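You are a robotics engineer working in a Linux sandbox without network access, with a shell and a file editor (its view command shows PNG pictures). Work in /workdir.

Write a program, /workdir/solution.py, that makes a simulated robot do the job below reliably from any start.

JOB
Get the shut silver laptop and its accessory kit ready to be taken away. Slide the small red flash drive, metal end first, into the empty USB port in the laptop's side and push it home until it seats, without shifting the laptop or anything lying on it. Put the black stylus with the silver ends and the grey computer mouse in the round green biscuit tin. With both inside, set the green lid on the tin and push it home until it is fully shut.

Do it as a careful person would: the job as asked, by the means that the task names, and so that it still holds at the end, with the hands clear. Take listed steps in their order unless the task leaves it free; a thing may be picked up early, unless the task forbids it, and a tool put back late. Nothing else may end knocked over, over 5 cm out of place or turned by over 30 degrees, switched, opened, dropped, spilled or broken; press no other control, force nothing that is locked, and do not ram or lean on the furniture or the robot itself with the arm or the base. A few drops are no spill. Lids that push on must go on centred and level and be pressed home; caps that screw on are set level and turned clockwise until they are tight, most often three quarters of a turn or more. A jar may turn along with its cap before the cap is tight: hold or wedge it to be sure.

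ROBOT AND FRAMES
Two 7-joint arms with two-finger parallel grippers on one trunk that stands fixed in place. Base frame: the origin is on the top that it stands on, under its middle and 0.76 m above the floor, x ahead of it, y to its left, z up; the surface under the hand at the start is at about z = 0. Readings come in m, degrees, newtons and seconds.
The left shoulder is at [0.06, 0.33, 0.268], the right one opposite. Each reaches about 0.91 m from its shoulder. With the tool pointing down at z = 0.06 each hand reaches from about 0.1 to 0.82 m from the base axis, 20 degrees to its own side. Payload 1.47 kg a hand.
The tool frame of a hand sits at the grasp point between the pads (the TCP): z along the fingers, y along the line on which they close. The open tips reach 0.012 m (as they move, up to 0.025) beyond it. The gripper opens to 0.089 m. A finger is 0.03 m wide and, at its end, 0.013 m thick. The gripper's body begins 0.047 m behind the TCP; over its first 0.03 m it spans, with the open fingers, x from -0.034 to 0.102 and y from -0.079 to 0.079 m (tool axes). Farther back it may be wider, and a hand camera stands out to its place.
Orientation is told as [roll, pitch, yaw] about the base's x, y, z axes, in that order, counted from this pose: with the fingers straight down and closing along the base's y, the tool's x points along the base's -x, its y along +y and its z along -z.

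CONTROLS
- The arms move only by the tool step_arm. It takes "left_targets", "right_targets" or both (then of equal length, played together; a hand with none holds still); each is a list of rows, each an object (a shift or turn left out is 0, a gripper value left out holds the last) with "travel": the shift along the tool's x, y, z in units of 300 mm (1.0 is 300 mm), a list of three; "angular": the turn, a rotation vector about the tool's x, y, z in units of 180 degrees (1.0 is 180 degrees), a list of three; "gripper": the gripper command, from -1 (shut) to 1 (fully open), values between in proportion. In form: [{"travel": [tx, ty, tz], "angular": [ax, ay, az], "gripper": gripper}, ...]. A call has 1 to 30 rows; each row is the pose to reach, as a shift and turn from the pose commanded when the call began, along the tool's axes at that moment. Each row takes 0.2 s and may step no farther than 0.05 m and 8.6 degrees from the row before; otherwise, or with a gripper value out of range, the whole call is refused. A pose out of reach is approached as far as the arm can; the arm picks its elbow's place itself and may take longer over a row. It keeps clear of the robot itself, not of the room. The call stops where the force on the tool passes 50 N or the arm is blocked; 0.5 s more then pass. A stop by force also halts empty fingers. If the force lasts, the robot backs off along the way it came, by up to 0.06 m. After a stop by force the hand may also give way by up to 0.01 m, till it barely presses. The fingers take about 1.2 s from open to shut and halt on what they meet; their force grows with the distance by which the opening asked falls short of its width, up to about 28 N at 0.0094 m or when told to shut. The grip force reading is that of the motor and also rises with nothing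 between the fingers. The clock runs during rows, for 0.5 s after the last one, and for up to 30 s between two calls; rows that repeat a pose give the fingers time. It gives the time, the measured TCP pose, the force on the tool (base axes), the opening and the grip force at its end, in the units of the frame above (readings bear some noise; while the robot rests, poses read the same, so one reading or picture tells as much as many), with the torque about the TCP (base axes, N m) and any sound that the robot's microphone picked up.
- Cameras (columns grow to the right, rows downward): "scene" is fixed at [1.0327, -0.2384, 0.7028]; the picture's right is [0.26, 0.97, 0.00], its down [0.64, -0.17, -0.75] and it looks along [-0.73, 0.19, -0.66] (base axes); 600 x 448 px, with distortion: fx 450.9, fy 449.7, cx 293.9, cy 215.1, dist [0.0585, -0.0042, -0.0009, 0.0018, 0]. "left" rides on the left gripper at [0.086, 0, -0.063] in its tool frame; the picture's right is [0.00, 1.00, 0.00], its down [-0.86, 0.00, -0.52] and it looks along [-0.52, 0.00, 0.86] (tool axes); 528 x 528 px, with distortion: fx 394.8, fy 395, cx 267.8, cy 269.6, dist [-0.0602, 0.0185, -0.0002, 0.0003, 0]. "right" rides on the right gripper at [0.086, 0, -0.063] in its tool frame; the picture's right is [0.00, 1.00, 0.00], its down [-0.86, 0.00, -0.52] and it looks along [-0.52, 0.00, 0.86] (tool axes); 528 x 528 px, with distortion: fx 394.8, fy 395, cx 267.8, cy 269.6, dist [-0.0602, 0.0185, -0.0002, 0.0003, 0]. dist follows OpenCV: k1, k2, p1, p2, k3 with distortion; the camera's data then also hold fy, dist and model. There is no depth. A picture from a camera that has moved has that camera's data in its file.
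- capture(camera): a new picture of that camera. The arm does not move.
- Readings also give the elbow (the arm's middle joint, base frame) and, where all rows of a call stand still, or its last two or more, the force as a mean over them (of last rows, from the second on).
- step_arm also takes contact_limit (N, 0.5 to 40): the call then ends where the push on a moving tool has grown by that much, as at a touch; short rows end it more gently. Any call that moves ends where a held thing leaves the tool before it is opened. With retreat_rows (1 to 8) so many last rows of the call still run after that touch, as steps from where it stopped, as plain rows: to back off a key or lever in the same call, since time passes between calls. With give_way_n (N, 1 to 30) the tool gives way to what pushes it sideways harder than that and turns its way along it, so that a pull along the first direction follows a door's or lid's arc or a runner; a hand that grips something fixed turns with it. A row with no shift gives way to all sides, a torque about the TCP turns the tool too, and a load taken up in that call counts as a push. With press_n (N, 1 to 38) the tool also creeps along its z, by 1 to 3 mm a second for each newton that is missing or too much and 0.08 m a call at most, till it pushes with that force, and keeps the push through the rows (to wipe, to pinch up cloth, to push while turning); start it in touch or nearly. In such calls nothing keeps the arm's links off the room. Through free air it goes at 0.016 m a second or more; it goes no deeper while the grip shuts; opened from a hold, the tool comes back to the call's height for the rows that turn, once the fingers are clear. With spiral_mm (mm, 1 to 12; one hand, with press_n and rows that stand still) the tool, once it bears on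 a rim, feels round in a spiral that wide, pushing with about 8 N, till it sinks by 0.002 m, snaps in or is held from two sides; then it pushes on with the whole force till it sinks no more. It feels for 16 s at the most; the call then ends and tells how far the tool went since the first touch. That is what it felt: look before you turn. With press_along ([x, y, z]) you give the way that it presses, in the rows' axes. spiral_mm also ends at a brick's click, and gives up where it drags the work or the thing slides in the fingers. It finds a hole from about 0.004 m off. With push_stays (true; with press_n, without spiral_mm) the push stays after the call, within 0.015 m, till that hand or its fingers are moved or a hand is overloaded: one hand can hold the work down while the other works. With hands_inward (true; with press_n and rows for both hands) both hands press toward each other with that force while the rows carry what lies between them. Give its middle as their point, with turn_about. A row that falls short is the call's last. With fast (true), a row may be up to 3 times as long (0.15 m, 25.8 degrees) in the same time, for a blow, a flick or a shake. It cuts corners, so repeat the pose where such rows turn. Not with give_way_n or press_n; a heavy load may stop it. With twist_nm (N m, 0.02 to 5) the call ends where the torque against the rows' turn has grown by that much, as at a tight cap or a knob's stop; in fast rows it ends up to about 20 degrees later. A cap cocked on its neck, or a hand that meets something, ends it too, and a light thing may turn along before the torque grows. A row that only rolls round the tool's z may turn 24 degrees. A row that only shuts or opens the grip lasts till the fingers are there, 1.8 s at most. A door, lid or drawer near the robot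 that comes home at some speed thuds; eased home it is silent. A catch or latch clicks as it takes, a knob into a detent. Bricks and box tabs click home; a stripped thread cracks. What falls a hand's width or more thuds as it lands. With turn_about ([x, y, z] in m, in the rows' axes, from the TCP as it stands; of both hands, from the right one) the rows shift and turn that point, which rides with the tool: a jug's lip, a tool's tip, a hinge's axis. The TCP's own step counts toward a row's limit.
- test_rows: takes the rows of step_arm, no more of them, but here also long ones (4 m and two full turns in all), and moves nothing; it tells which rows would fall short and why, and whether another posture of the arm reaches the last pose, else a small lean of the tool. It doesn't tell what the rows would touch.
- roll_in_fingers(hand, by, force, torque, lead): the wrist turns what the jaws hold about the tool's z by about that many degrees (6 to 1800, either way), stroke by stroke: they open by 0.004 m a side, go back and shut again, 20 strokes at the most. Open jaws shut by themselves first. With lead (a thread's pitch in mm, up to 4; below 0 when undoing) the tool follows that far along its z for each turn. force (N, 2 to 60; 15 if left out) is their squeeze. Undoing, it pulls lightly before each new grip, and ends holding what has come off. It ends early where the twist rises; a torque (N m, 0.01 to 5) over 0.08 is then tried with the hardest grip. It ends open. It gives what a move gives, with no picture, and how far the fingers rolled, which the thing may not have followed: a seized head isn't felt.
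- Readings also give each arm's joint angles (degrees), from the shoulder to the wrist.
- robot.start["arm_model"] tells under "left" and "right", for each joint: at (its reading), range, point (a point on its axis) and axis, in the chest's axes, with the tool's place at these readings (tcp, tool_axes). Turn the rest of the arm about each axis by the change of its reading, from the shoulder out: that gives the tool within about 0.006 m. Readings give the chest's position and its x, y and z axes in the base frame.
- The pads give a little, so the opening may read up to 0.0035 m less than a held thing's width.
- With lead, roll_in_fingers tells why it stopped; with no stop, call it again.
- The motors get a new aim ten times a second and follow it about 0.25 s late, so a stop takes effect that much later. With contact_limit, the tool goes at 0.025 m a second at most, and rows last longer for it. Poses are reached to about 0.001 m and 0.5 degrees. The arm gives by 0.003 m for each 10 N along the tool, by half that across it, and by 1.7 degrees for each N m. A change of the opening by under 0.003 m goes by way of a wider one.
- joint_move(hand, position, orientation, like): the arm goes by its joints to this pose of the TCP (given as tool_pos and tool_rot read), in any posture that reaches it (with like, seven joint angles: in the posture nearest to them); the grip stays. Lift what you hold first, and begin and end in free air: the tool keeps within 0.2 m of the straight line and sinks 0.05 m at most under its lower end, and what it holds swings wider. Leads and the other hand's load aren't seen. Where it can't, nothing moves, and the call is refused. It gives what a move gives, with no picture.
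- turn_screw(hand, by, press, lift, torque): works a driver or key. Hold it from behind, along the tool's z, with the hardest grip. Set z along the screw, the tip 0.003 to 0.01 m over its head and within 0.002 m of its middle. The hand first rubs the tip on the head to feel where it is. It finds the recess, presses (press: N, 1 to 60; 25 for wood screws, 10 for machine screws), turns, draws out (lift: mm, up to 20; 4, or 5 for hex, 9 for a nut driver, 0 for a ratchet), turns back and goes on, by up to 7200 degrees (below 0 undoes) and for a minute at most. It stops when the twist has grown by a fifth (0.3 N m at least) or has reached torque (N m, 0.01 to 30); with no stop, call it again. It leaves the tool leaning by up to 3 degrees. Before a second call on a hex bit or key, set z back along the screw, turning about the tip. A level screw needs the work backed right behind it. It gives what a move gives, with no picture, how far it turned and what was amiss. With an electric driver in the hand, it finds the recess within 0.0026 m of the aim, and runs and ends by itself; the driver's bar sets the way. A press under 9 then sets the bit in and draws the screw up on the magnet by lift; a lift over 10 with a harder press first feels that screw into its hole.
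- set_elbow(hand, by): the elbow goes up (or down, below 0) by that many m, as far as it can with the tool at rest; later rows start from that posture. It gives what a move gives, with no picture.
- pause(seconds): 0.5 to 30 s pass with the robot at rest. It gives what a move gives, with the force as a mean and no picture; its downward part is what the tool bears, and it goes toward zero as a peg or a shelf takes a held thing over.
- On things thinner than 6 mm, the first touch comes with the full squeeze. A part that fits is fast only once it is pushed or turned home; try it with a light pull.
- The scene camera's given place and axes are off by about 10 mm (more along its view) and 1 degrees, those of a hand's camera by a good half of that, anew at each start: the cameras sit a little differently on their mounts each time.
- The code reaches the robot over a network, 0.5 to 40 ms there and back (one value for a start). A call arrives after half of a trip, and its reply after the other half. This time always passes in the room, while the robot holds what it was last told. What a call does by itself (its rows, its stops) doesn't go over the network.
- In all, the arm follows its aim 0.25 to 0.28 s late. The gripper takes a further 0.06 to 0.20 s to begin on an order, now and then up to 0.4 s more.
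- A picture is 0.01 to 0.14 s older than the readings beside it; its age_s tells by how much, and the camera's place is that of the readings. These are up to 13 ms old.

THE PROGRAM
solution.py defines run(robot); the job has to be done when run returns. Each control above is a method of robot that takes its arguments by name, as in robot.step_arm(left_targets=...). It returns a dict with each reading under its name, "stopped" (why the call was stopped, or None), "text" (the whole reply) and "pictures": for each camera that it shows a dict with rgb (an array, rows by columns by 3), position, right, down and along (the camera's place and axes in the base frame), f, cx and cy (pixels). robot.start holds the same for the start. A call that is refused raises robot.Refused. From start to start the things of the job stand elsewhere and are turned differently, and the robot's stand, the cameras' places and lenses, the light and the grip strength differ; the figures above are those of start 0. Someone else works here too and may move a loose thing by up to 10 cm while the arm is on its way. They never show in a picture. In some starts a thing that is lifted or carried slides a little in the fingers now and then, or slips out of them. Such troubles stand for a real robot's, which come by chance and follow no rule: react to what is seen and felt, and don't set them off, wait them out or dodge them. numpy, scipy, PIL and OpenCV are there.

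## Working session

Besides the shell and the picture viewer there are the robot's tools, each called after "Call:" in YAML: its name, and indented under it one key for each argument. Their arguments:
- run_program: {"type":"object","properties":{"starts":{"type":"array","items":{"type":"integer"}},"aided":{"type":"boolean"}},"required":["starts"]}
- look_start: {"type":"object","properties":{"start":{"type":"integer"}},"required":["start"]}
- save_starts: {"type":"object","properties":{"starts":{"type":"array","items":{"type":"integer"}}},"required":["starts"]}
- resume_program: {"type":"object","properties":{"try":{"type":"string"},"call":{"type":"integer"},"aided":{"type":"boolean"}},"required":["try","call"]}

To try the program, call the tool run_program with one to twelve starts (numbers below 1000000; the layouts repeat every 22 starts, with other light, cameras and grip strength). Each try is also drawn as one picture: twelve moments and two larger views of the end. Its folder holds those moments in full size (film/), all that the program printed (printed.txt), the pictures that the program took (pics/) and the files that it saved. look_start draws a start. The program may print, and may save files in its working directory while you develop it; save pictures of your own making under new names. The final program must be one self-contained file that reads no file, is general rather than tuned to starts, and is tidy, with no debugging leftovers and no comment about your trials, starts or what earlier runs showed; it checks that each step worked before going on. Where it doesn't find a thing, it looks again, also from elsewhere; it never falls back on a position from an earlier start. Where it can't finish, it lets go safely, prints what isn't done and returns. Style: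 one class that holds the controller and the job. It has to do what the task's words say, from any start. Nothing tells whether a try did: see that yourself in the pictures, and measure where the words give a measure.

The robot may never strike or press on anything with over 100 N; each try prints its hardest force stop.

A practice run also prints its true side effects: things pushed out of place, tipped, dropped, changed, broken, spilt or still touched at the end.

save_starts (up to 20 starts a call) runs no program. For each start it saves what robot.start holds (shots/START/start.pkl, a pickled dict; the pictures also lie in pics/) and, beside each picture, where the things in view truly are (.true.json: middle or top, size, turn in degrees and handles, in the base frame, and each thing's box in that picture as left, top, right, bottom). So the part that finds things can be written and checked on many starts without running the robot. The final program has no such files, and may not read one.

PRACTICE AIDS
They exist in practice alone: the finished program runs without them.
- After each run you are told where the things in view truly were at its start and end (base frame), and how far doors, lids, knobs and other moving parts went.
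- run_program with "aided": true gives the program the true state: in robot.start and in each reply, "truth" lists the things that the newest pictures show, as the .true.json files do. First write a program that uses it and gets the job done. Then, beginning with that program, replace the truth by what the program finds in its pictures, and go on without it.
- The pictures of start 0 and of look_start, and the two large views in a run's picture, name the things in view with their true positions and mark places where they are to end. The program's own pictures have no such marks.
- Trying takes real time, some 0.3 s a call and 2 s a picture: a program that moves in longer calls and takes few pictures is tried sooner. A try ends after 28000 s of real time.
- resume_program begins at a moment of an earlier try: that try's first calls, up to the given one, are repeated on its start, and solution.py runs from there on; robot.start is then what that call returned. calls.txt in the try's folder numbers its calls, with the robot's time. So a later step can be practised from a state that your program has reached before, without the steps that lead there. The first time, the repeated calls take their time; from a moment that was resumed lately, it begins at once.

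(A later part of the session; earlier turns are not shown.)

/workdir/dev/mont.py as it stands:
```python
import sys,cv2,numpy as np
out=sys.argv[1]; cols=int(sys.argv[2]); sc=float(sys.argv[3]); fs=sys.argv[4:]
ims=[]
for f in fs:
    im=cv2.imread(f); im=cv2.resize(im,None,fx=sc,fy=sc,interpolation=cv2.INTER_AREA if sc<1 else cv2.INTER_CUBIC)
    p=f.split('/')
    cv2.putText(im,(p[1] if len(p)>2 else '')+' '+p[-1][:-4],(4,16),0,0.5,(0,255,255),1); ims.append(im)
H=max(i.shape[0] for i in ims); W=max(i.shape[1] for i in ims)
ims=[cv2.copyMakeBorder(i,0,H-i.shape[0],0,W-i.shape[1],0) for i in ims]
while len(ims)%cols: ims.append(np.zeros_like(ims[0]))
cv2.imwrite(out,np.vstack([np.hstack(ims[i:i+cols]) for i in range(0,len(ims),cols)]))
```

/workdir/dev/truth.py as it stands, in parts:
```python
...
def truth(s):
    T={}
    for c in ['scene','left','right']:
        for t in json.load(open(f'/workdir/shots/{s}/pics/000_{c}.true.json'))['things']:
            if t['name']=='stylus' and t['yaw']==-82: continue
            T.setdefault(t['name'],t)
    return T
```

```bash
cd /workdir; cat > dev/core.py <<'EOF'
import cv2
import numpy as np
from scipy import ndimage
from scipy.optimize import least_squares
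from scipy.spatial.transform import Rotation

HANDS = ("left", "right")
SIDE = {"left": 1, "right": -1}
DOWN = np.diag([-1.0, 1.0, -1.0])
UP = np.array([0.0, 0.0, 1.0])
CRUISE = 0.24


class Job:
    def __init__(self, robot):
        self.robot = robot
        self.state = robot.start
        self.shoulder = {h: np.array(robot.start["arm_model"][h]["point"][0][:2]) for h in HANDS}
        self.mount = {}
        self.views = []
        for hand in HANDS:
            picture, pose = robot.start["pictures"][hand], self.pose(hand)
            axes = self.axes(pose)
            lens = np.column_stack([picture[k] for k in ("right", "down", "along")])
            self.mount[hand] = (axes.T @ (picture["position"] - pose[:3]), axes.T @ lens)
            self.views.append(dict(picture, hand=hand, pose=pose, width=self.width(hand)))

    @staticmethod
    def wrap(angle):
        return (angle + 180.0) % 360.0 - 180.0

    @staticmethod
    def axes(pose):
        angles = np.asarray(pose)[..., 3:] * [-1, 1, 1]
        return DOWN @ Rotation.from_euler("ZYX", angles, degrees=True).as_matrix()

    def pose(self, hand):
        turn = Rotation.from_euler("xyz", self.state[hand + "_tool_rot"], degrees=True).as_matrix()
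        angles = Rotation.from_matrix(DOWN @ turn @ DOWN).as_euler("ZYX", degrees=True)
        return np.r_[self.state[hand + "_tool_pos"], angles * [-1, 1, 1]]

    def width(self, hand):
        return self.state[hand + "_grip_width"]

    def bearing(self, hand, point):
        dx, dy = point[:2] - self.shoulder[hand]
        return np.degrees(np.arctan2(dy, dx))

    def twist(self, hand, pose):
        return self.wrap(self.bearing(hand, pose) - pose[3] + 180.0)

    def rows(self, hand, poses):
        here = self.pose(hand)
        axes = self.axes(here)
        return [{"travel": ((pose[:3] - here[:3]) @ axes / 0.3).tolist(),
                 "angular": (Rotation.from_matrix(axes.T @ self.axes(pose)).as_rotvec() / np.pi).tolist()}
                for pose in poses]

    def divide(self, start, path, step, turn):
        poses = []
        for end in path:
            gap = end - start
            count = int(np.ceil(max(np.linalg.norm(gap[:3]) / step, np.linalg.norm(gap[3:]) / turn, 1)))
            poses += [start + gap * (k + 1) / count for k in range(count)]
            start = end
        return poses

    def reachable(self, hand, path):
        poses = self.divide(self.pose(hand), path, 0.3, 80.0)
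        try:
            reply = self.robot.test_rows(**{hand + "_targets": self.rows(hand, poses)})
        except self.robot.Refused:
            return False
        return "every row is in reach" in reply["text"]

    def follow(self, hand, path, step=0.04, **options):
        poses = self.divide(self.pose(hand), path, step, 7.5)
        for first in range(0, len(poses), 30):
            rows = self.rows(hand, poses[first:first + 30])
            self.state = self.robot.step_arm(**{hand + "_targets": rows}, **options)
            if self.state["stopped"] or "out of reach" in self.state["text"]:
                return False
        return True

    def route(self, hand, start, twist, goal, height):
        """Ways from start to goal: up, round the arm's own foot, down."""
        swing = self.wrap(self.bearing(hand, goal) - self.bearing(hand, start))
        short = self.wrap(goal[3] - start[3])
        turns = [short + k for k in (0, -360, 360) if abs(twist + swing - short - k) < 215]
        turns.sort(key=lambda t: abs(twist + swing - t) + 0.15 * abs(t))
        radii = [np.linalg.norm(p[:2] - self.shoulder[hand]) for p in (start, goal)]
        count = int(abs(swing) // 20) + 1
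        height = max(height, min(start[2], goal[2]))
        ways = []
        for turn in turns:
            end = np.r_[goal[:3], start[3] + turn, goal[4:]]
            way = []
            for share in np.linspace(0, 1, count + 1):
                pose = start + share * (end - start)
                angle = np.radians(self.bearing(hand, start) + share * swing)
                pose[:2] = self.shoulder[hand] + np.interp(share, (0, 1), radii) * np.array([np.cos(angle), np.sin(angle)])
                pose[2] = max(pose[2], height)
                way.append(pose)
            ways.append(way + [end])
        return ways

    def wound(self, hand):
        joint = -SIDE[hand] * self.state[hand + "_joint angles"][6]
        return joint + self.wrap(self.twist(hand, self.pose(hand)) - joint)

    def travel(self, hand, goal, height=CRUISE):
        for way in self.route(hand, self.pose(hand), self.wound(hand), goal, height):
            if self.reachable(hand, way):
                return self.follow(hand, way)
        print('no way', hand, goal.round(2))
        return False

    def look(self, hand):
        self.state = self.robot.pause(seconds=0.5)
        picture = self.robot.capture(camera=hand)["pictures"][hand]
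        view = dict(picture, hand=hand, pose=self.pose(hand), width=self.width(hand))
        self.views.append(view)
        return view

    def park(self, hand):
        x, y = self.shoulder[hand]
        return self.travel(hand, np.array([x + 0.06, y + SIDE[hand] * 0.42, 0.32, -SIDE[hand] * 90.0, 0, 0]))

    def survey(self):
        stations = [(0.42, 0.22, 0.30, 75, 15, 0), (0.60, 0.20, 0.32, 160, 20, 0), (0.33, 0.13, 0.34, 180, 0, 0),
                    (0.42, 0.28, 0.24, 180, 10, 18), (0.42, 0.28, 0.24, 255, -5, -15), (0.42, 0.50, 0.34, 180, 5, 0)]
        nearer = min(HANDS, key=lambda h: abs(self.pose(h)[1]))
        self.park(nearer)
        for hand in sorted(HANDS, key=lambda h: h == nearer):
            side = SIDE[hand]
            for x, y, z, yaw, pitch, roll in stations:
                if self.travel(hand, np.array([x, side * y, z, -side * yaw, pitch, side * roll])):
                    self.look(hand)
            self.park(hand)
EOF
cat > dev/e9.py <<'EOF'

def run(robot):
    import pickle
    j=Job(robot)
    j.survey()
    r=robot.capture(camera='scene')
    pickle.dump(dict(views=j.views,mount=j.mount,scene=r['pictures']['scene'],truth=r.get('truth'),start={k:v for k,v in robot.start.items() if k!='pictures'}),open('survey.pkl','wb'))
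    print(len(j.views),j.state['left_joint angles'],j.state['right_joint angles'])
EOF
cat dev/core.py dev/e9.py > solution.py
```

```text
(no output)
```

Call:
run_program:
  starts: [0]

```text
start 0: the program ran to its end; ended at 45 s after 42 calls; force stops 0; side effects: none; picture: runs/012_start0/film.png
truly, at the start (base frame, m): stylus middle [0.601, -0.249, 0.005], turned -160.0 degrees; tin top [0.293, -0.083, 0.004], turned -11.0 degrees; computer mouse middle [0.079, -0.16, 0.019], turned 124.0 degrees; biscuit tin middle [0.293, -0.083, 0.043], turned -11.0 degrees; kitchen scale tare button middle [0.503, 0.035, 0.06], slid to -0.0 (shut 0.0, open 0.002); kitchen scale middle [0.589, 0.09, 0.053], turned -90.0 degrees; laptop lid middle [0.548, 0.05, 0.014], turned to -0.0 degrees (shut 0.0, open 105.0); notebook middle [0.59, 0.09, 0.037], turned 0.0 degrees; laptop middle [0.55, 0.05, 0.007], turned -85.0 degrees; notebook middle [0.59, 0.09, 0.025], turned 0.0 degrees; lid middle [0.28, 0.21, 0.017], turned -90.0 degrees; flash drive middle [0.486, -0.22, 0.004], turned -90.0 degrees; memory card middle [0.342, -0.415, 0.001], turned -20.0 degrees; memory card middle [0.625, -0.102, 0.009], turned 5.0 degrees; mug middle [0.48, -0.51, 0.053], turned 115.0 degrees; stylus stand middle [0.575, -0.41, 0.025], turned -90.0 degrees
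truly, at the end (base frame, m): stylus middle [0.601, -0.249, 0.005], turned -160.0 degrees; tin top [0.293, -0.083, 0.004], turned -11.0 degrees; computer mouse middle [0.079, -0.16, 0.019], turned 124.0 degrees; biscuit tin middle [0.293, -0.083, 0.043], turned -11.0 degrees; folded glasses middle [0.228, 0.77, 0.021], turned -86.0 degrees; power bank middle [0.315, 0.67, 0.012], turned -90.0 degrees; stylus middle [0.262, -0.51, 0.005], turned -82.0 degrees
truly, parts that move: kitchen scale tare button slides from 0 (shut) to 2 (open) mm: -0 at the start, -0 to -0 on the way, -0 at the end; laptop lid turns from 0 (shut) to 105 (open) degrees: -0 at the start, -0 to -0 on the way, -0 at the end
no way left [  0.12   0.75   0.32 -90.     0.     0.  ]
no way right [ 0.42 -0.22  0.3  75.   15.    0.  ]
no way right [  0.6   -0.2    0.32 160.    20.     0.  ]
no way left [  0.42   0.22   0.3  -75.    15.     0.  ]
no way left [   0.6     0.2     0.32 -160.     20.      0.  ]
10 [-39.2, -14.3, -37.8, 113.3, -8.9, 78.2, 16.1] [-11.7, -23.8, -58.2, 112.2, -20.5, 81.4, 25.5]
```

```bash
cd /workdir; P=runs/012_start0/pics; python3 dev/mont.py dev/m.png 6 0.6 $(ls $P/*_right.png | tail -n +2) $(ls $P/*_left.png | tail -n +2)
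```

```text
(no output)
```

View /workdir/dev/m.png

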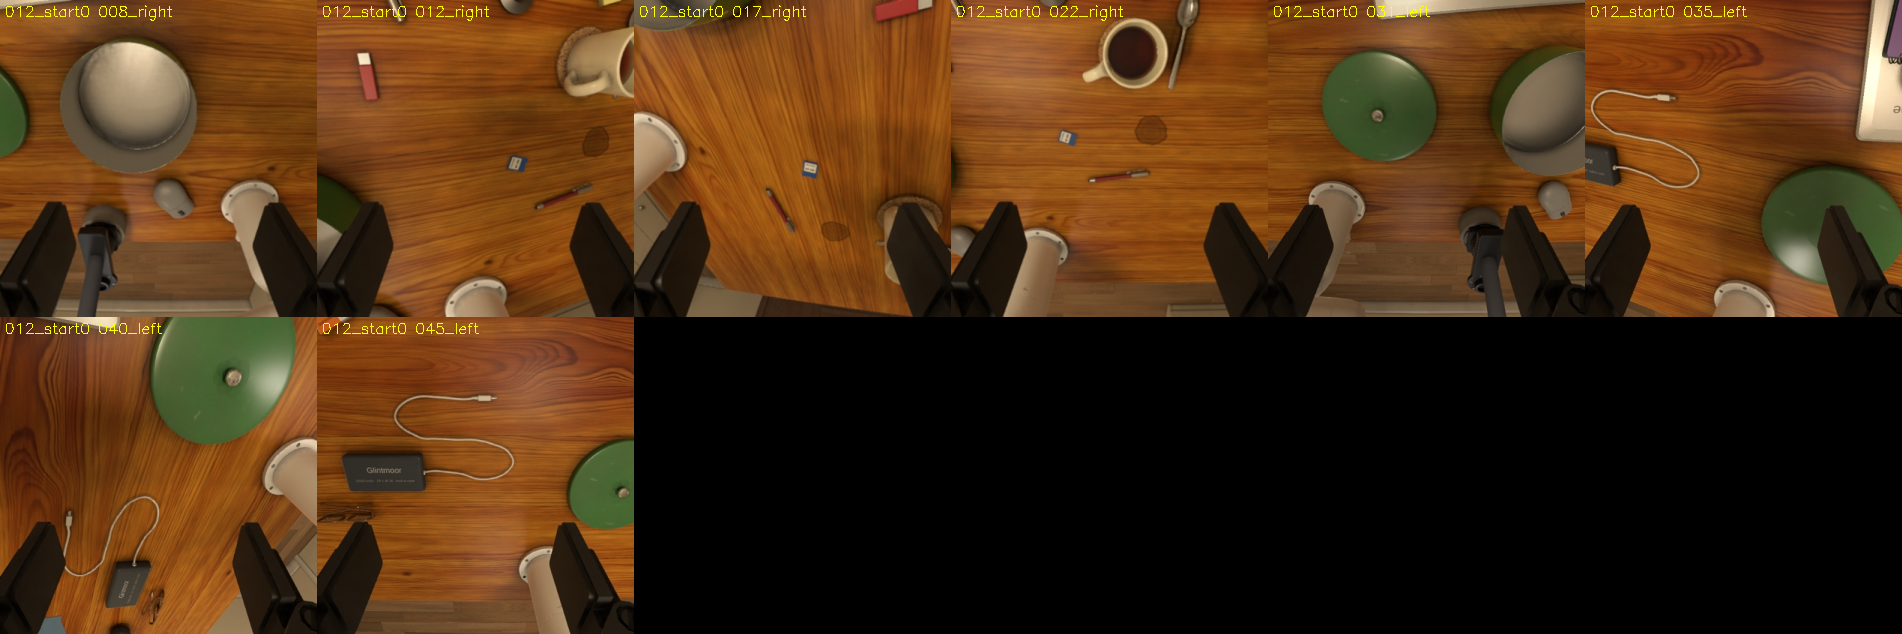

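```bash
cd /workdir; ls; ls dev runs; cat dev/core.py; cat dev/e9.py
```

```text
dev
pics
runs
shots
solution.py
start0
dev:
base.py
cal1.py
cal2.py
core.py
e1.py
e2.py
e3.py
e4.py
e5.py
e6.py
e7.py
e8.py
e9.py
m.png
mont.py
port1.py
scenes0.png
scenes1.png
scenes2.png
scenes3.png
truth.py

runs:
003_start0
004_start0
005_start0
005_start22
006_start0
007_start0
008_start0
009_start0
010_start0
011_start0
012_start0
import cv2
import numpy as np
from scipy import ndimage
from scipy.optimize import least_squares
from scipy.spatial.transform import Rotation

HANDS = ("left", "right")
SIDE = {"left": 1, "right": -1}
DOWN = np.diag([-1.0, 1.0, -1.0])
UP = np.array([0.0, 0.0, 1.0])
CRUISE = 0.24


class Job:
    def __init__(self, robot):
        self.robot = robot
        self.state = robot.start
        self.shoulder = {h: np.array(robot.start["arm_model"][h]["point"][0][:2]) for h in HANDS}
        self.mount = {}
        self.views = []
        for hand in HANDS:
            picture, pose = robot.start["pictures"][hand], self.pose(hand)
            axes = self.axes(pose)
            lens = np.column_stack([picture[k] for k in ("right", "down", "along")])
            self.mount[hand] = (axes.T @ (picture["position"] - pose[:3]), axes.T @ lens)
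            self.views.append(dict(picture, hand=hand, pose=pose, width=self.width(hand)))

    @staticmethod
    def wrap(angle):
        return (angle + 180.0) % 360.0 - 180.0

    @staticmethod
    def axes(pose):
        angles = np.asarray(pose)[..., 3:] * [-1, 1, 1]
        return DOWN @ Rotation.from_euler("ZYX", angles, degrees=True).as_matrix()

    def pose(self, hand):
        turn = Rotation.from_euler("xyz", self.state[hand + "_tool_rot"], degrees=True).as_matrix()
        angles = Rotation.from_matrix(DOWN @ turn @ DOWN).as_euler("ZYX", degrees=True)
        return np.r_[self.state[hand + "_tool_pos"], angles * [-1, 1, 1]]

    def width(self, hand):
        return self.state[hand + "_grip_width"]

    def bearing(self, hand, point):
        dx, dy = point[:2] - self.shoulder[hand]
        return np.degrees(np.arctan2(dy, dx))

    def twist(self, hand, pose):
        return self.wrap(self.bearing(hand, pose) - pose[3] + 180.0)

    def rows(self, hand, poses):
        here = self.pose(hand)
        axes = self.axes(here)
        return [{"travel": ((pose[:3] - here[:3]) @ axes / 0.3).tolist(),
                 "angular": (Rotation.from_matrix(axes.T @ self.axes(pose)).as_rotvec() / np.pi).tolist()}
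                for pose in poses]

    def divide(self, start, path, step, turn):
        poses = []
        for end in path:
            gap = end - start
            count = int(np.ceil(max(np.linalg.norm(gap[:3]) / step, np.linalg.norm(gap[3:]) / turn, 1)))
            poses += [start + gap * (k + 1) / count for k in range(count)]
            start = end
        return poses

    def reachable(self, hand, path):
        poses = self.divide(self.pose(hand), path, 0.3, 80.0)
        try:
            reply = self.robot.test_rows(**{hand + "_targets": self.rows(hand, poses)})
        except self.robot.Refused:
            return False
        return "every row is in reach" in reply["text"]

    def follow(self, hand, path, step=0.04, **options):
        poses = self.divide(self.pose(hand), path, step, 7.5)
        for first in range(0, len(poses), 30):
            rows = self.rows(hand, poses[first:first + 30])
            self.state = self.robot.step_arm(**{hand + "_targets": rows}, **options)
            if self.state["stopped"] or "out of reach" in self.state["text"]:
                return False
        return True

    def route(self, hand, start, twist, goal, height):
        """Ways from start to goal: up, round the arm's own foot, down."""
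        swing = self.wrap(self.bearing(hand, goal) - self.bearing(hand, start))
        short = self.wrap(goal[3] - start[3])
        turns = [short + k for k in (0, -360, 360) if abs(twist + swing - short - k) < 215]
        turns.sort(key=lambda t: abs(twist + swing - t) + 0.15 * abs(t))
        radii = [np.linalg.norm(p[:2] - self.shoulder[hand]) for p in (start, goal)]
        count = int(abs(swing) // 20) + 1
        height = max(height, min(start[2], goal[2]))
        ways = []
        for turn in turns:
            end = np.r_[goal[:3], start[3] + turn, goal[4:]]
            way = []
            for share in np.linspace(0, 1, count + 1):
                pose = start + share * (end - start)
                angle = np.radians(self.bearing(hand, start) + share * swing)
                pose[:2] = self.shoulder[hand] + np.interp(share, (0, 1), radii) * np.array([np.cos(angle), np.sin(angle)])
                pose[2] = max(pose[2], height)
                way.append(pose)
            ways.append(way + [end])
        return ways

    def wound(self, hand):
        joint = -SIDE[hand] * self.state[hand + "_joint angles"][6]
        return joint + self.wrap(self.twist(hand, self.pose(hand)) - joint)

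    def travel(self, hand, goal, height=CRUISE):
        for way in self.route(hand, self.pose(hand), self.wound(hand), goal, height):
            if self.reachable(hand, way):
                return self.follow(hand, way)
        print('no way', hand, goal.round(2))
        return False

    def look(self, hand):
        self.state = self.robot.pause(seconds=0.5)
        picture = self.robot.capture(camera=hand)["pictures"][hand]
        view = dict(picture, hand=hand, pose=self.pose(hand), width=self.width(hand))
        self.views.append(view)
        return view

    def park(self, hand):
        x, y = self.shoulder[hand]
        return self.travel(hand, np.array([x + 0.06, y + SIDE[hand] * 0.42, 0.32, -SIDE[hand] * 90.0, 0, 0]))

    def survey(self):
        stations = [(0.42, 0.22, 0.30, 75, 15, 0), (0.60, 0.20, 0.32, 160, 20, 0), (0.33, 0.13, 0.34, 180, 0, 0),
                    (0.42, 0.28, 0.24, 180, 10, 18), (0.42, 0.28, 0.24, 255, -5, -15), (0.42, 0.50, 0.34, 180, 5, 0)]
        nearer = min(HANDS, key=lambda h: abs(self.pose(h)[1]))
        self.park(nearer)
        for hand in sorted(HANDS, key=lambda h: h == nearer):
            side = SIDE[hand]
            for x, y, z, yaw, pitch, roll in stations:
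                if self.travel(hand, np.array([x, side * y, z, -side * yaw, pitch, side * roll])):
                    self.look(hand)
            self.park(hand)

def run(robot):
    import pickle
    j=Job(robot)
    j.survey()
    r=robot.capture(camera='scene')
    pickle.dump(dict(views=j.views,mount=j.mount,scene=r['pictures']['scene'],truth=r.get('truth'),start={k:v for k,v in robot.start.items() if k!='pictures'}),open('survey.pkl','wb'))
    print(len(j.views),j.state['left_joint angles'],j.state['right_joint angles'])
```

```bash
cd /workdir; cat runs/012_start0/printed.txt | head -80; cat runs/012_start0/calls.txt | head -80; cat dev/truth.py dev/mont.py
```

```text
no way left [  0.12   0.75   0.32 -90.     0.     0.  ]
no way right [ 0.42 -0.22  0.3  75.   15.    0.  ]
no way right [  0.6   -0.2    0.32 160.    20.     0.  ]
no way left [  0.42   0.22   0.3  -75.    15.     0.  ]
no way left [   0.6     0.2     0.32 -160.     20.      0.  ]
10 [-39.2, -14.3, -37.8, 113.3, -8.9, 78.2, 16.1] [-11.7, -23.8, -58.2, 112.2, -20.5, 81.4, 25.5]
1 0.1 s test_rows
2 0.1 s test_rows
3 0.1 s test_rows
4 0.1 s test_rows
5 5.9 s step_arm
6 6.9 s pause
7 6.9 s capture
8 6.9 s test_rows
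9 9.1 s step_arm
10 10.1 s pause
11 10.1 s capture
12 10.1 s test_rows
13 13.4 s step_arm
14 14.4 s pause
15 14.5 s capture
16 14.5 s test_rows
17 17.8 s step_arm
18 18.8 s pause
19 18.9 s capture
20 18.9 s test_rows
21 22.2 s step_arm
22 22.2 s test_rows
23 22.2 s test_rows
24 22.2 s test_rows
25 28.0 s step_arm
26 29.0 s pause
27 29.0 s capture
28 29.1 s test_rows
29 31.2 s step_arm
30 32.2 s pause
31 32.2 s capture
32 32.2 s test_rows
33 35.6 s step_arm
34 36.6 s pause
35 36.6 s capture
36 36.6 s test_rows
37 39.9 s step_arm
38 41.0 s pause
39 41.0 s capture
40 41.0 s test_rows
41 45.0 s step_arm
42 45.1 s capture
import json
def truth(s):
    T={}
    for c in ['scene','left','right']:
        for t in json.load(open(f'/workdir/shots/{s}/pics/000_{c}.true.json'))['things']:
            if t['name']=='stylus' and t['yaw']==-82: continue
            T.setdefault(t['name'],t)
    return T
import sys,cv2,numpy as np
out=sys.argv[1]; cols=int(sys.argv[2]); sc=float(sys.argv[3]); fs=sys.argv[4:]
ims=[]
for f in fs:
    im=cv2.imread(f); im=cv2.resize(im,None,fx=sc,fy=sc,interpolation=cv2.INTER_AREA if sc<1 else cv2.INTER_CUBIC)
    p=f.split('/')
    cv2.putText(im,(p[1] if len(p)>2 else '')+' '+p[-1][:-4],(4,16),0,0.5,(0,255,255),1); ims.append(im)
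H=max(i.shape[0] for i in ims); W=max(i.shape[1] for i in ims)
ims=[cv2.copyMakeBorder(i,0,H-i.shape[0],0,W-i.shape[1],0) for i in ims]
while len(ims)%cols: ims.append(np.zeros_like(ims[0]))
cv2.imwrite(out,np.vstack([np.hstack(ims[i:i+cols]) for i in range(0,len(ims),cols)]))
```

View /workdir/dev/scenes0.png

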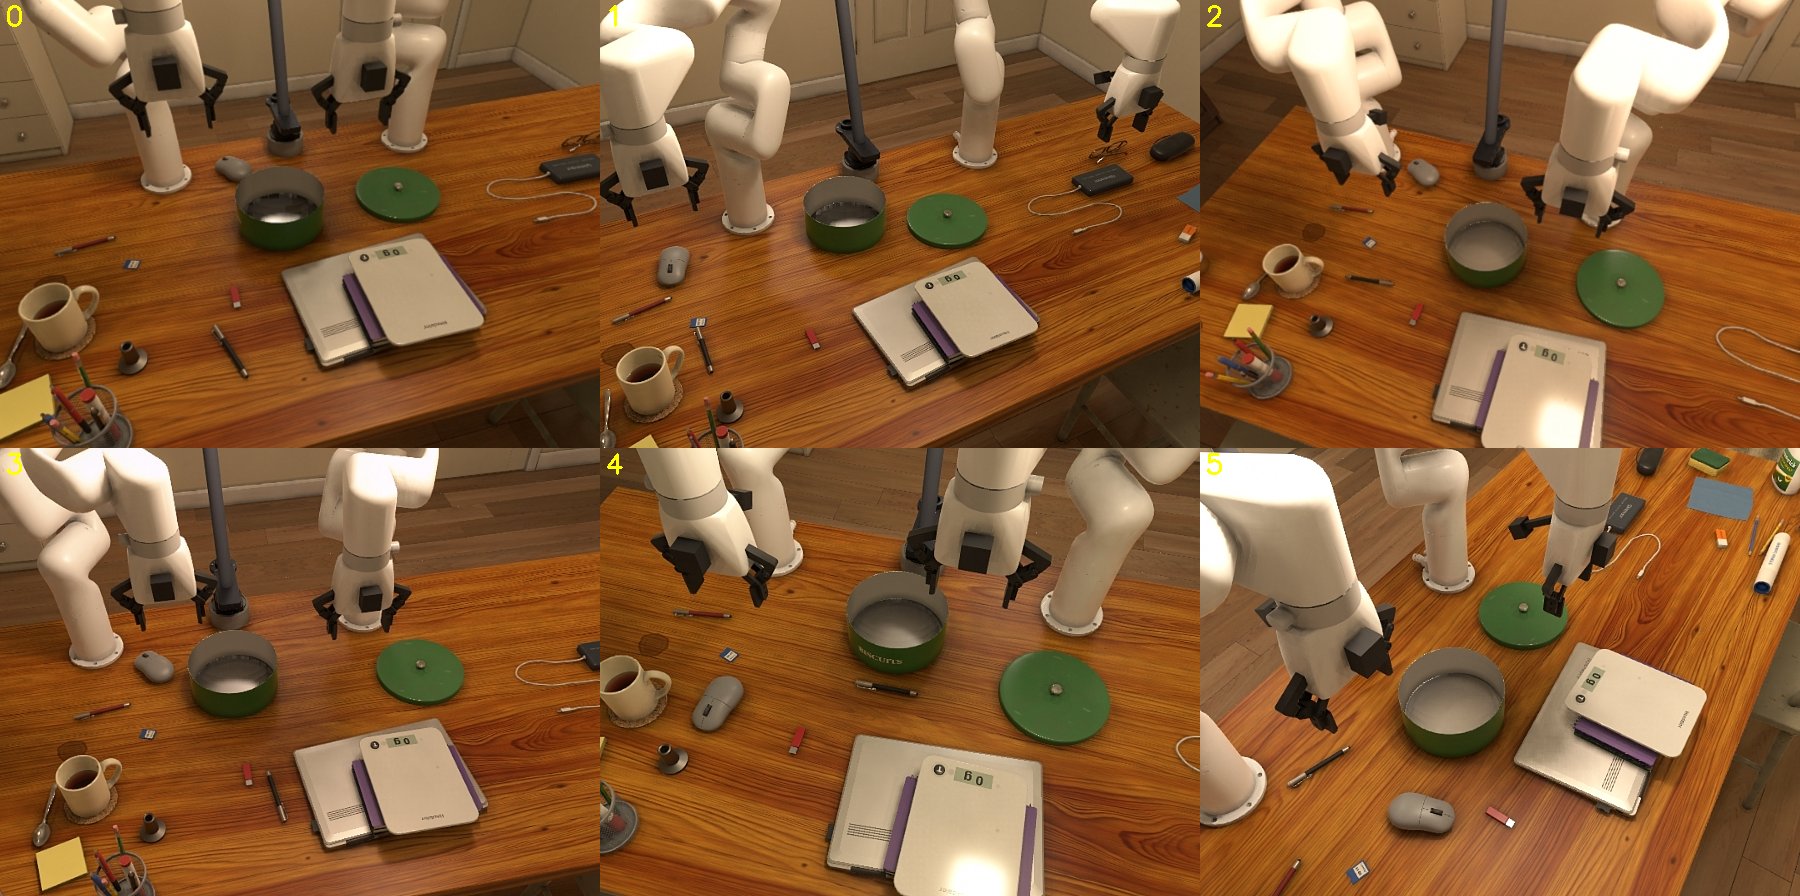

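```bash
cd /workdir; cat dev/cal2.py; python3 - <<'E'
import pickle,numpy as np
np.set_printoptions(precision=4,suppress=True)
s=pickle.load(open('shots/0/start.pkl','rb'))
print(s.keys())
print(s['arm_model'])
import sys; sys.path.insert(0,'dev')
from truth import truth
for k in range(22):
    T=truth(k)
    print(k, {n:(np.round(T[n].get('middle',T[n].get('top',T[n].get('pos'))),3).tolist()[:2], T[n].get('yaw')) for n in T if any(w in n for w in ['tin','mouse','stylus','laptop']) and 'stand' not in n})
print(T)
E
```

```text
import pickle,numpy as np,cv2,sys,time
from scipy.spatial.transform import Rotation as Rot
from scipy.optimize import least_squares
np.set_printoptions(precision=4,suppress=True,linewidth=160)
def rot(r,p,y): return Rot.from_euler('xyz',[r,p,y],degrees=True).as_matrix()@np.diag([-1.,1,-1])
run=sys.argv[1]
V=[]
for i in range(20):
    d=pickle.load(open(f'{run}/{i}.pkl','rb')); p=d['pictures']['right']; s=d['state']
    R=rot(*s['right_tool_rot']); t=np.array(s['right_tool_pos'])
    C=np.c_[p['right'],p['down'],p['along']]
    if 0: print(i,R.T@(p['position']-t)*1000,Rot.from_matrix(R.T@C).as_rotvec(degrees=True))
    V.append((p,R,t,C))
K=lambda p:np.array([[p['f'],0,p['cx']],[0,p['fy'],p['cy']],[0,0,1]])
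sift=cv2.SIFT_create(1500,contrastThreshold=0.01,edgeThreshold=15)
F=[]
t0=time.time()
for p,R,t,C in V:
    g=cv2.cvtColor(p['rgb'],cv2.COLOR_RGB2GRAY)
    m=np.full(g.shape,255,np.uint8); m[325:,:150]=0; m[325:,370:]=0
    k,d=sift.detectAndCompute(g,m)
    uv=np.array([q.pt for q in k])-0.25
    n=cv2.undistortPoints(uv[:,None],K(p),p['dist'])[:,0]
    ray=np.c_[n,np.ones(len(n))]
    w=ray@C.T; P=p['position']+w*(-p['position'][2]/w[:,2])[:,None]
    F.append((ray,d,P))
print('sift',time.time()-t0,[len(f[0]) for f in F])
M=[]
for i in range(len(V)):
    for j in range(i):
        ms=cv2.BFMatcher().knnMatch(F[i][1],F[j][1],k=2)
        for a,b in ms:
            if a.distance<0.7*b.distance and np.linalg.norm(F[i][2][a.queryIdx]-F[j][2][a.trainIdx])<0.03: M.append((i,j,a.queryIdx,a.trainIdx))
M=np.array(M); print(len(M))
def solve(M,src,free_z=True):
    ra=np.array([F[i][0][a] for i,j,a,b in M]); rb=np.array([F[j][0][b] for i,j,a,b in M])
    if src=='cam':
        Cs=np.array([v[3] for v in V]); Ps=np.array([v[0]['position'] for v in V])
    else:
        c=np.array([[0,-0.8556,-0.5177],[1,0,0],[0,-0.5177,0.8556]])
        Cs=np.array([v[1]@c for v in V]); Ps=np.array([v[2]+v[1]@[0.0863,0,-0.063] for v in V])
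    def res(x):
        C=Cs@Rot.from_rotvec(x[:3]).as_matrix(); P=Ps+Cs@x[3:6]
        w=np.einsum('nij,nj->ni',C[M[:,0]],ra); o=P[M[:,0]]
        X=o+w*((x[6]*free_z-o[:,2])/w[:,2])[:,None]
        q=np.einsum('nji,nj->ni',C[M[:,1]],X-P[M[:,1]])
        return ((q[:,:2]/q[:,2:]-rb[:,:2])*395).ravel()
    x=np.zeros(7)
    for fs in (5,2,0.7):
        x=least_squares(res,x,loss='cauchy',f_scale=fs,x_scale=0.01).x
    r=np.linalg.norm(res(x).reshape(-1,2),axis=1)
    print(src,len(M),'rot',np.degrees(x[:3]),'t',x[3:]*1000,'med',np.median(r).round(2),'inl',(r<1.5).mean().round(2))

ra=np.array([F[i][0][a] for i,j,a,b in M]); rb=np.array([F[j][0][b] for i,j,a,b in M])
Cs=np.array([v[3] for v in V]); Ps=np.array([v[0]['position'] for v in V]); n=len(V)
def mk(intr,per):
    def res(x,raw=False):
        e=x[11:].reshape(n,6) if per else np.zeros((n,6))
        C=Rot.from_rotvec(e[:,:3]).as_matrix()@Cs@Rot.from_rotvec(x[:3]).as_matrix(); P=Ps+Cs@x[3:6]+e[:,3:]
        def fix(r):
            r=r.copy(); u=r[:,:2]; rr=(u**2).sum(1)[:,None]
            if intr: r[:,:2]=u*(1+x[6:8]+x[10]*rr)+x[8:10]
            return r
        a,b=fix(ra),fix(rb)
        w=np.einsum('nij,nj->ni',C[M[:,0]],a); o=P[M[:,0]]
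        X=o+w*((-o[:,2])/w[:,2])[:,None]
        q=np.einsum('nji,nj->ni',C[M[:,1]],X-P[M[:,1]])
        r=((q[:,:2]/q[:,2:]-b[:,:2])*395)
        if raw: return r
        r=r/np.sqrt(1+(r**2).sum(1)/0.7**2)[:,None]
        return np.r_[r.ravel(),(e/([0.002]*3+[0.001]*3)).ravel(),x[6:11]]
    x=np.zeros(11+6*n*per); x[:6]=X0
    x=least_squares(res,x,x_scale=0.01,max_nfev=25).x
    r=np.linalg.norm(res(x,True),axis=1)
    print(intr,per,'rot',np.degrees(x[:3]),'t',x[3:6]*1000,'intr',x[6:11],'med',np.median(r).round(2),(r<1.5).mean().round(2))
    if per:
        e=x[11:].reshape(n,6); print(np.c_[np.degrees(e[:,:3]),e[:,3:]*1000].round(2)) if not intr else 0
X0=np.r_[np.radians([-0.45,0.26,-0.3]),-0.0027,0.004,-0.003] if run.endswith('t0') else np.r_[np.radians([-0.74,0.69,-0.14]),0.001,0.0023,-0.0104]
mk(0,0);mk(1,0);mk(0,1);mk(1,1)
dict_keys(['stopped', 'text', 'time', 'left_tool_pos', 'left_tool_rot', 'left_ft_force', 'left_torque', 'left_grip_width', 'left_grip_force', 'left_joint angles', 'left_elbow', 'right_tool_pos', 'right_tool_rot', 'right_ft_force', 'right_torque', 'right_grip_width', 'right_grip_force', 'right_joint angles', 'right_elbow', 'chest position', 'chest axes', 'pictures', 'arm_model'])
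{'left': {'at': [32.52, -8.42, 7.88, 114.77, 1.2, 73.57, -140.04], 'range': [[-175.0, 175.0], [-116.0, 118.0], [-175.0, 175.0], [-3.0, 181.0], [-175.0, 175.0], [-95.0, 178.0], [-175.0, 175.0]], 'point': [[0.06, 0.33, 0.0], [0.06, 0.33, 0.0], [0.0238, 0.3531, 0.2899], [0.0633, 0.3193, 0.2975], [0.3309, 0.093, 0.2749], [0.3309, 0.093, 0.2749], [0.3891, 0.0442, 0.1779]], 'axis': [[0.0, 0.0, -1.0], [0.5376, 0.8432, 0.0], [0.1235, -0.0787, -0.9892], [0.6468, 0.7624, 0.0201], [-0.7351, 0.6162, 0.2828], [0.6424, 0.7664, 0.0], [0.0, 0.0, 1.0]], 'slides': [False, False, False, False, False, False, False], 'tcp': [0.3891, 0.0441, 0.0281], 'tool_axes': [[-1.0, 0.0002, 0.0], [0.0002, 1.0, 0.0], [0.0, 0.0, -1.0]]}, 'right': {'at': [73.85, -43.85, -41.04, 124.3, -27.08, 91.41, -139.01], 'range': [[-175.0, 175.0], [-116.0, 118.0], [-175.0, 175.0], [-3.0, 181.0], [-175.0, 175.0], [-95.0, 178.0], [-175.0, 175.0]], 'point': [[0.06, -0.33, 0.0], [0.06, -0.33, 0.0], [0.0035, -0.525, 0.2113], [0.0446, -0.5071, 0.2388], [0.3249, -0.3103, 0.3164], [0.3249, -0.3103, 0.3164], [0.3823, -0.2604, 0.2195]], 'axis': [[0.0, 0.0, 1.0], [-0.9605, 0.2782, 0.0], [-0.1927, -0.6654, 0.7212], [-0.5928, 0.6646, 0.4549], [0.7546, 0.6557, 0.0252], [-0.6559, 0.7548, -0.0003], [0.0006, 0.0002, -1.0]], 'slides': [False, False, False, False, False, False, False], 'tcp': [0.3824, -0.2604, 0.0697], 'tool_axes': [[-1.0, 0.0, -0.0006], [0.0, 1.0, 0.0002], [0.0006, 0.0002, -1.0]]}}Traceback (most recent call last):
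  File "<stdin>", line 10, in <module>
    return _wrapfunc(a, 'round', decimals=decimals, out=out)
    return _wrapit(obj, method, *args, **kwds)
    result = getattr(arr, method)(*args, **kwds)
TypeError: unsupported operand type(s) for *: 'NoneType' and 'float'
```

```bash
cd /workdir; python3 - <<'E'
import pickle,numpy as np
np.set_printoptions(precision=4,suppress=True)
import sys; sys.path.insert(0,'dev')
from truth import truth
T=truth(0)
for n in T: print(T[n])
E
```

```text
{'name': 'stylus', 'centre': [0.601, -0.249, 0.005], 'size': [0.122, 0.014, 0.009], 'yaw': -160.0, 'tilt': 3, 'foot_top_z': [0.0, 0.01], 'box': [212, 324, 249, 378]}
{'name': 'tin', 'top': [0.293, -0.083, 0.004], 'size': [0.143, 0.143], 'yaw': -11.0}
{'name': 'computer mouse', 'centre': [0.079, -0.16, 0.019], 'size': [0.063, 0.112, 0.038], 'yaw': 124.0, 'tilt': 0, 'foot_top_z': [0.0, 0.038], 'box': [215, 156, 251, 182]}
{'name': 'biscuit tin', 'centre': [0.293, -0.083, 0.043], 'size': [0.196, 0.196, 0.085], 'yaw': -11.0, 'tilt': 0, 'foot_top_z': [0.0, 0.085], 'box': [235, 166, 325, 251]}
{'name': 'kitchen scale tare button', 'centre': [0.503, 0.035, 0.06], 'handles': [[0.503, 0.035, 0.062]], 'moves': 'slides', 'axis': [0.03, 0.0, -1.0], 'now': -0.0, 'shut_open': [0.0, 0.002], 'box': [360, 254, 369, 262]}
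{'name': 'kitchen scale', 'centre': [0.589, 0.09, 0.053], 'size': [0.17, 0.22, 0.018], 'yaw': -90.0, 'tilt': 2, 'foot_top_z': [0.04, 0.066], 'box': [348, 238, 484, 347]}
{'name': 'laptop lid', 'centre': [0.548, 0.05, 0.014], 'handles': [[0.436, 0.04, 0.01]], 'moves': 'turns', 'axis': [-0.09, 1.0, 0.0], 'pivot': [0.66, 0.059, 0.009], 'now': -0.0, 'shut_open': [0.0, 105.0], 'box': [281, 233, 486, 364]}
{'name': 'notebook', 'centre': [0.59, 0.09, 0.037], 'size': [0.155, 0.21, 0.013], 'yaw': 0.0, 'tilt': 2, 'foot_top_z': [0.028, 0.047], 'box': [342, 254, 485, 344]}
{'name': 'laptop', 'centre': [0.55, 0.05, 0.007], 'size': [0.325, 0.227, 0.014], 'yaw': -85.0, 'tilt': 0, 'foot_top_z': [0.0, 0.015], 'box': [281, 276, 487, 370]}
{'name': 'lid', 'centre': [0.28, 0.21, 0.017], 'size': [0.202, 0.202, 0.034], 'yaw': -90.0, 'tilt': 0, 'foot_top_z': [0.0, 0.034], 'handles': [[0.28, 0.21, 0.029]], 'box': [355, 167, 440, 223]}
{'name': 'flash drive', 'centre': [0.486, -0.22, 0.004], 'size': [0.015, 0.007, 0.052], 'yaw': -90.0, 'tilt': 90, 'foot_top_z': [0.0, 0.007], 'box': [230, 286, 241, 309]}
{'name': 'memory card', 'centre': [0.342, -0.415, 0.001], 'size': [0.024, 0.002, 0.032], 'yaw': -20.0, 'tilt': 90, 'foot_top_z': [0.0, 0.002], 'box': [122, 259, 141, 269]}
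{'name': 'mug', 'centre': [0.48, -0.51, 0.053], 'size': [0.116, 0.078, 0.095], 'yaw': 115.0, 'tilt': 0, 'foot_top_z': [0.006, 0.101], 'handles': [[0.457, -0.461, 0.061]], 'box': [18, 283, 99, 352]}
{'name': 'stylus stand', 'centre': [0.575, -0.41, 0.025], 'size': [0.048, 0.048, 0.05], 'yaw': -90.0, 'tilt': 0, 'foot_top_z': [0.0, 0.05], 'box': [118, 341, 148, 376]}
```

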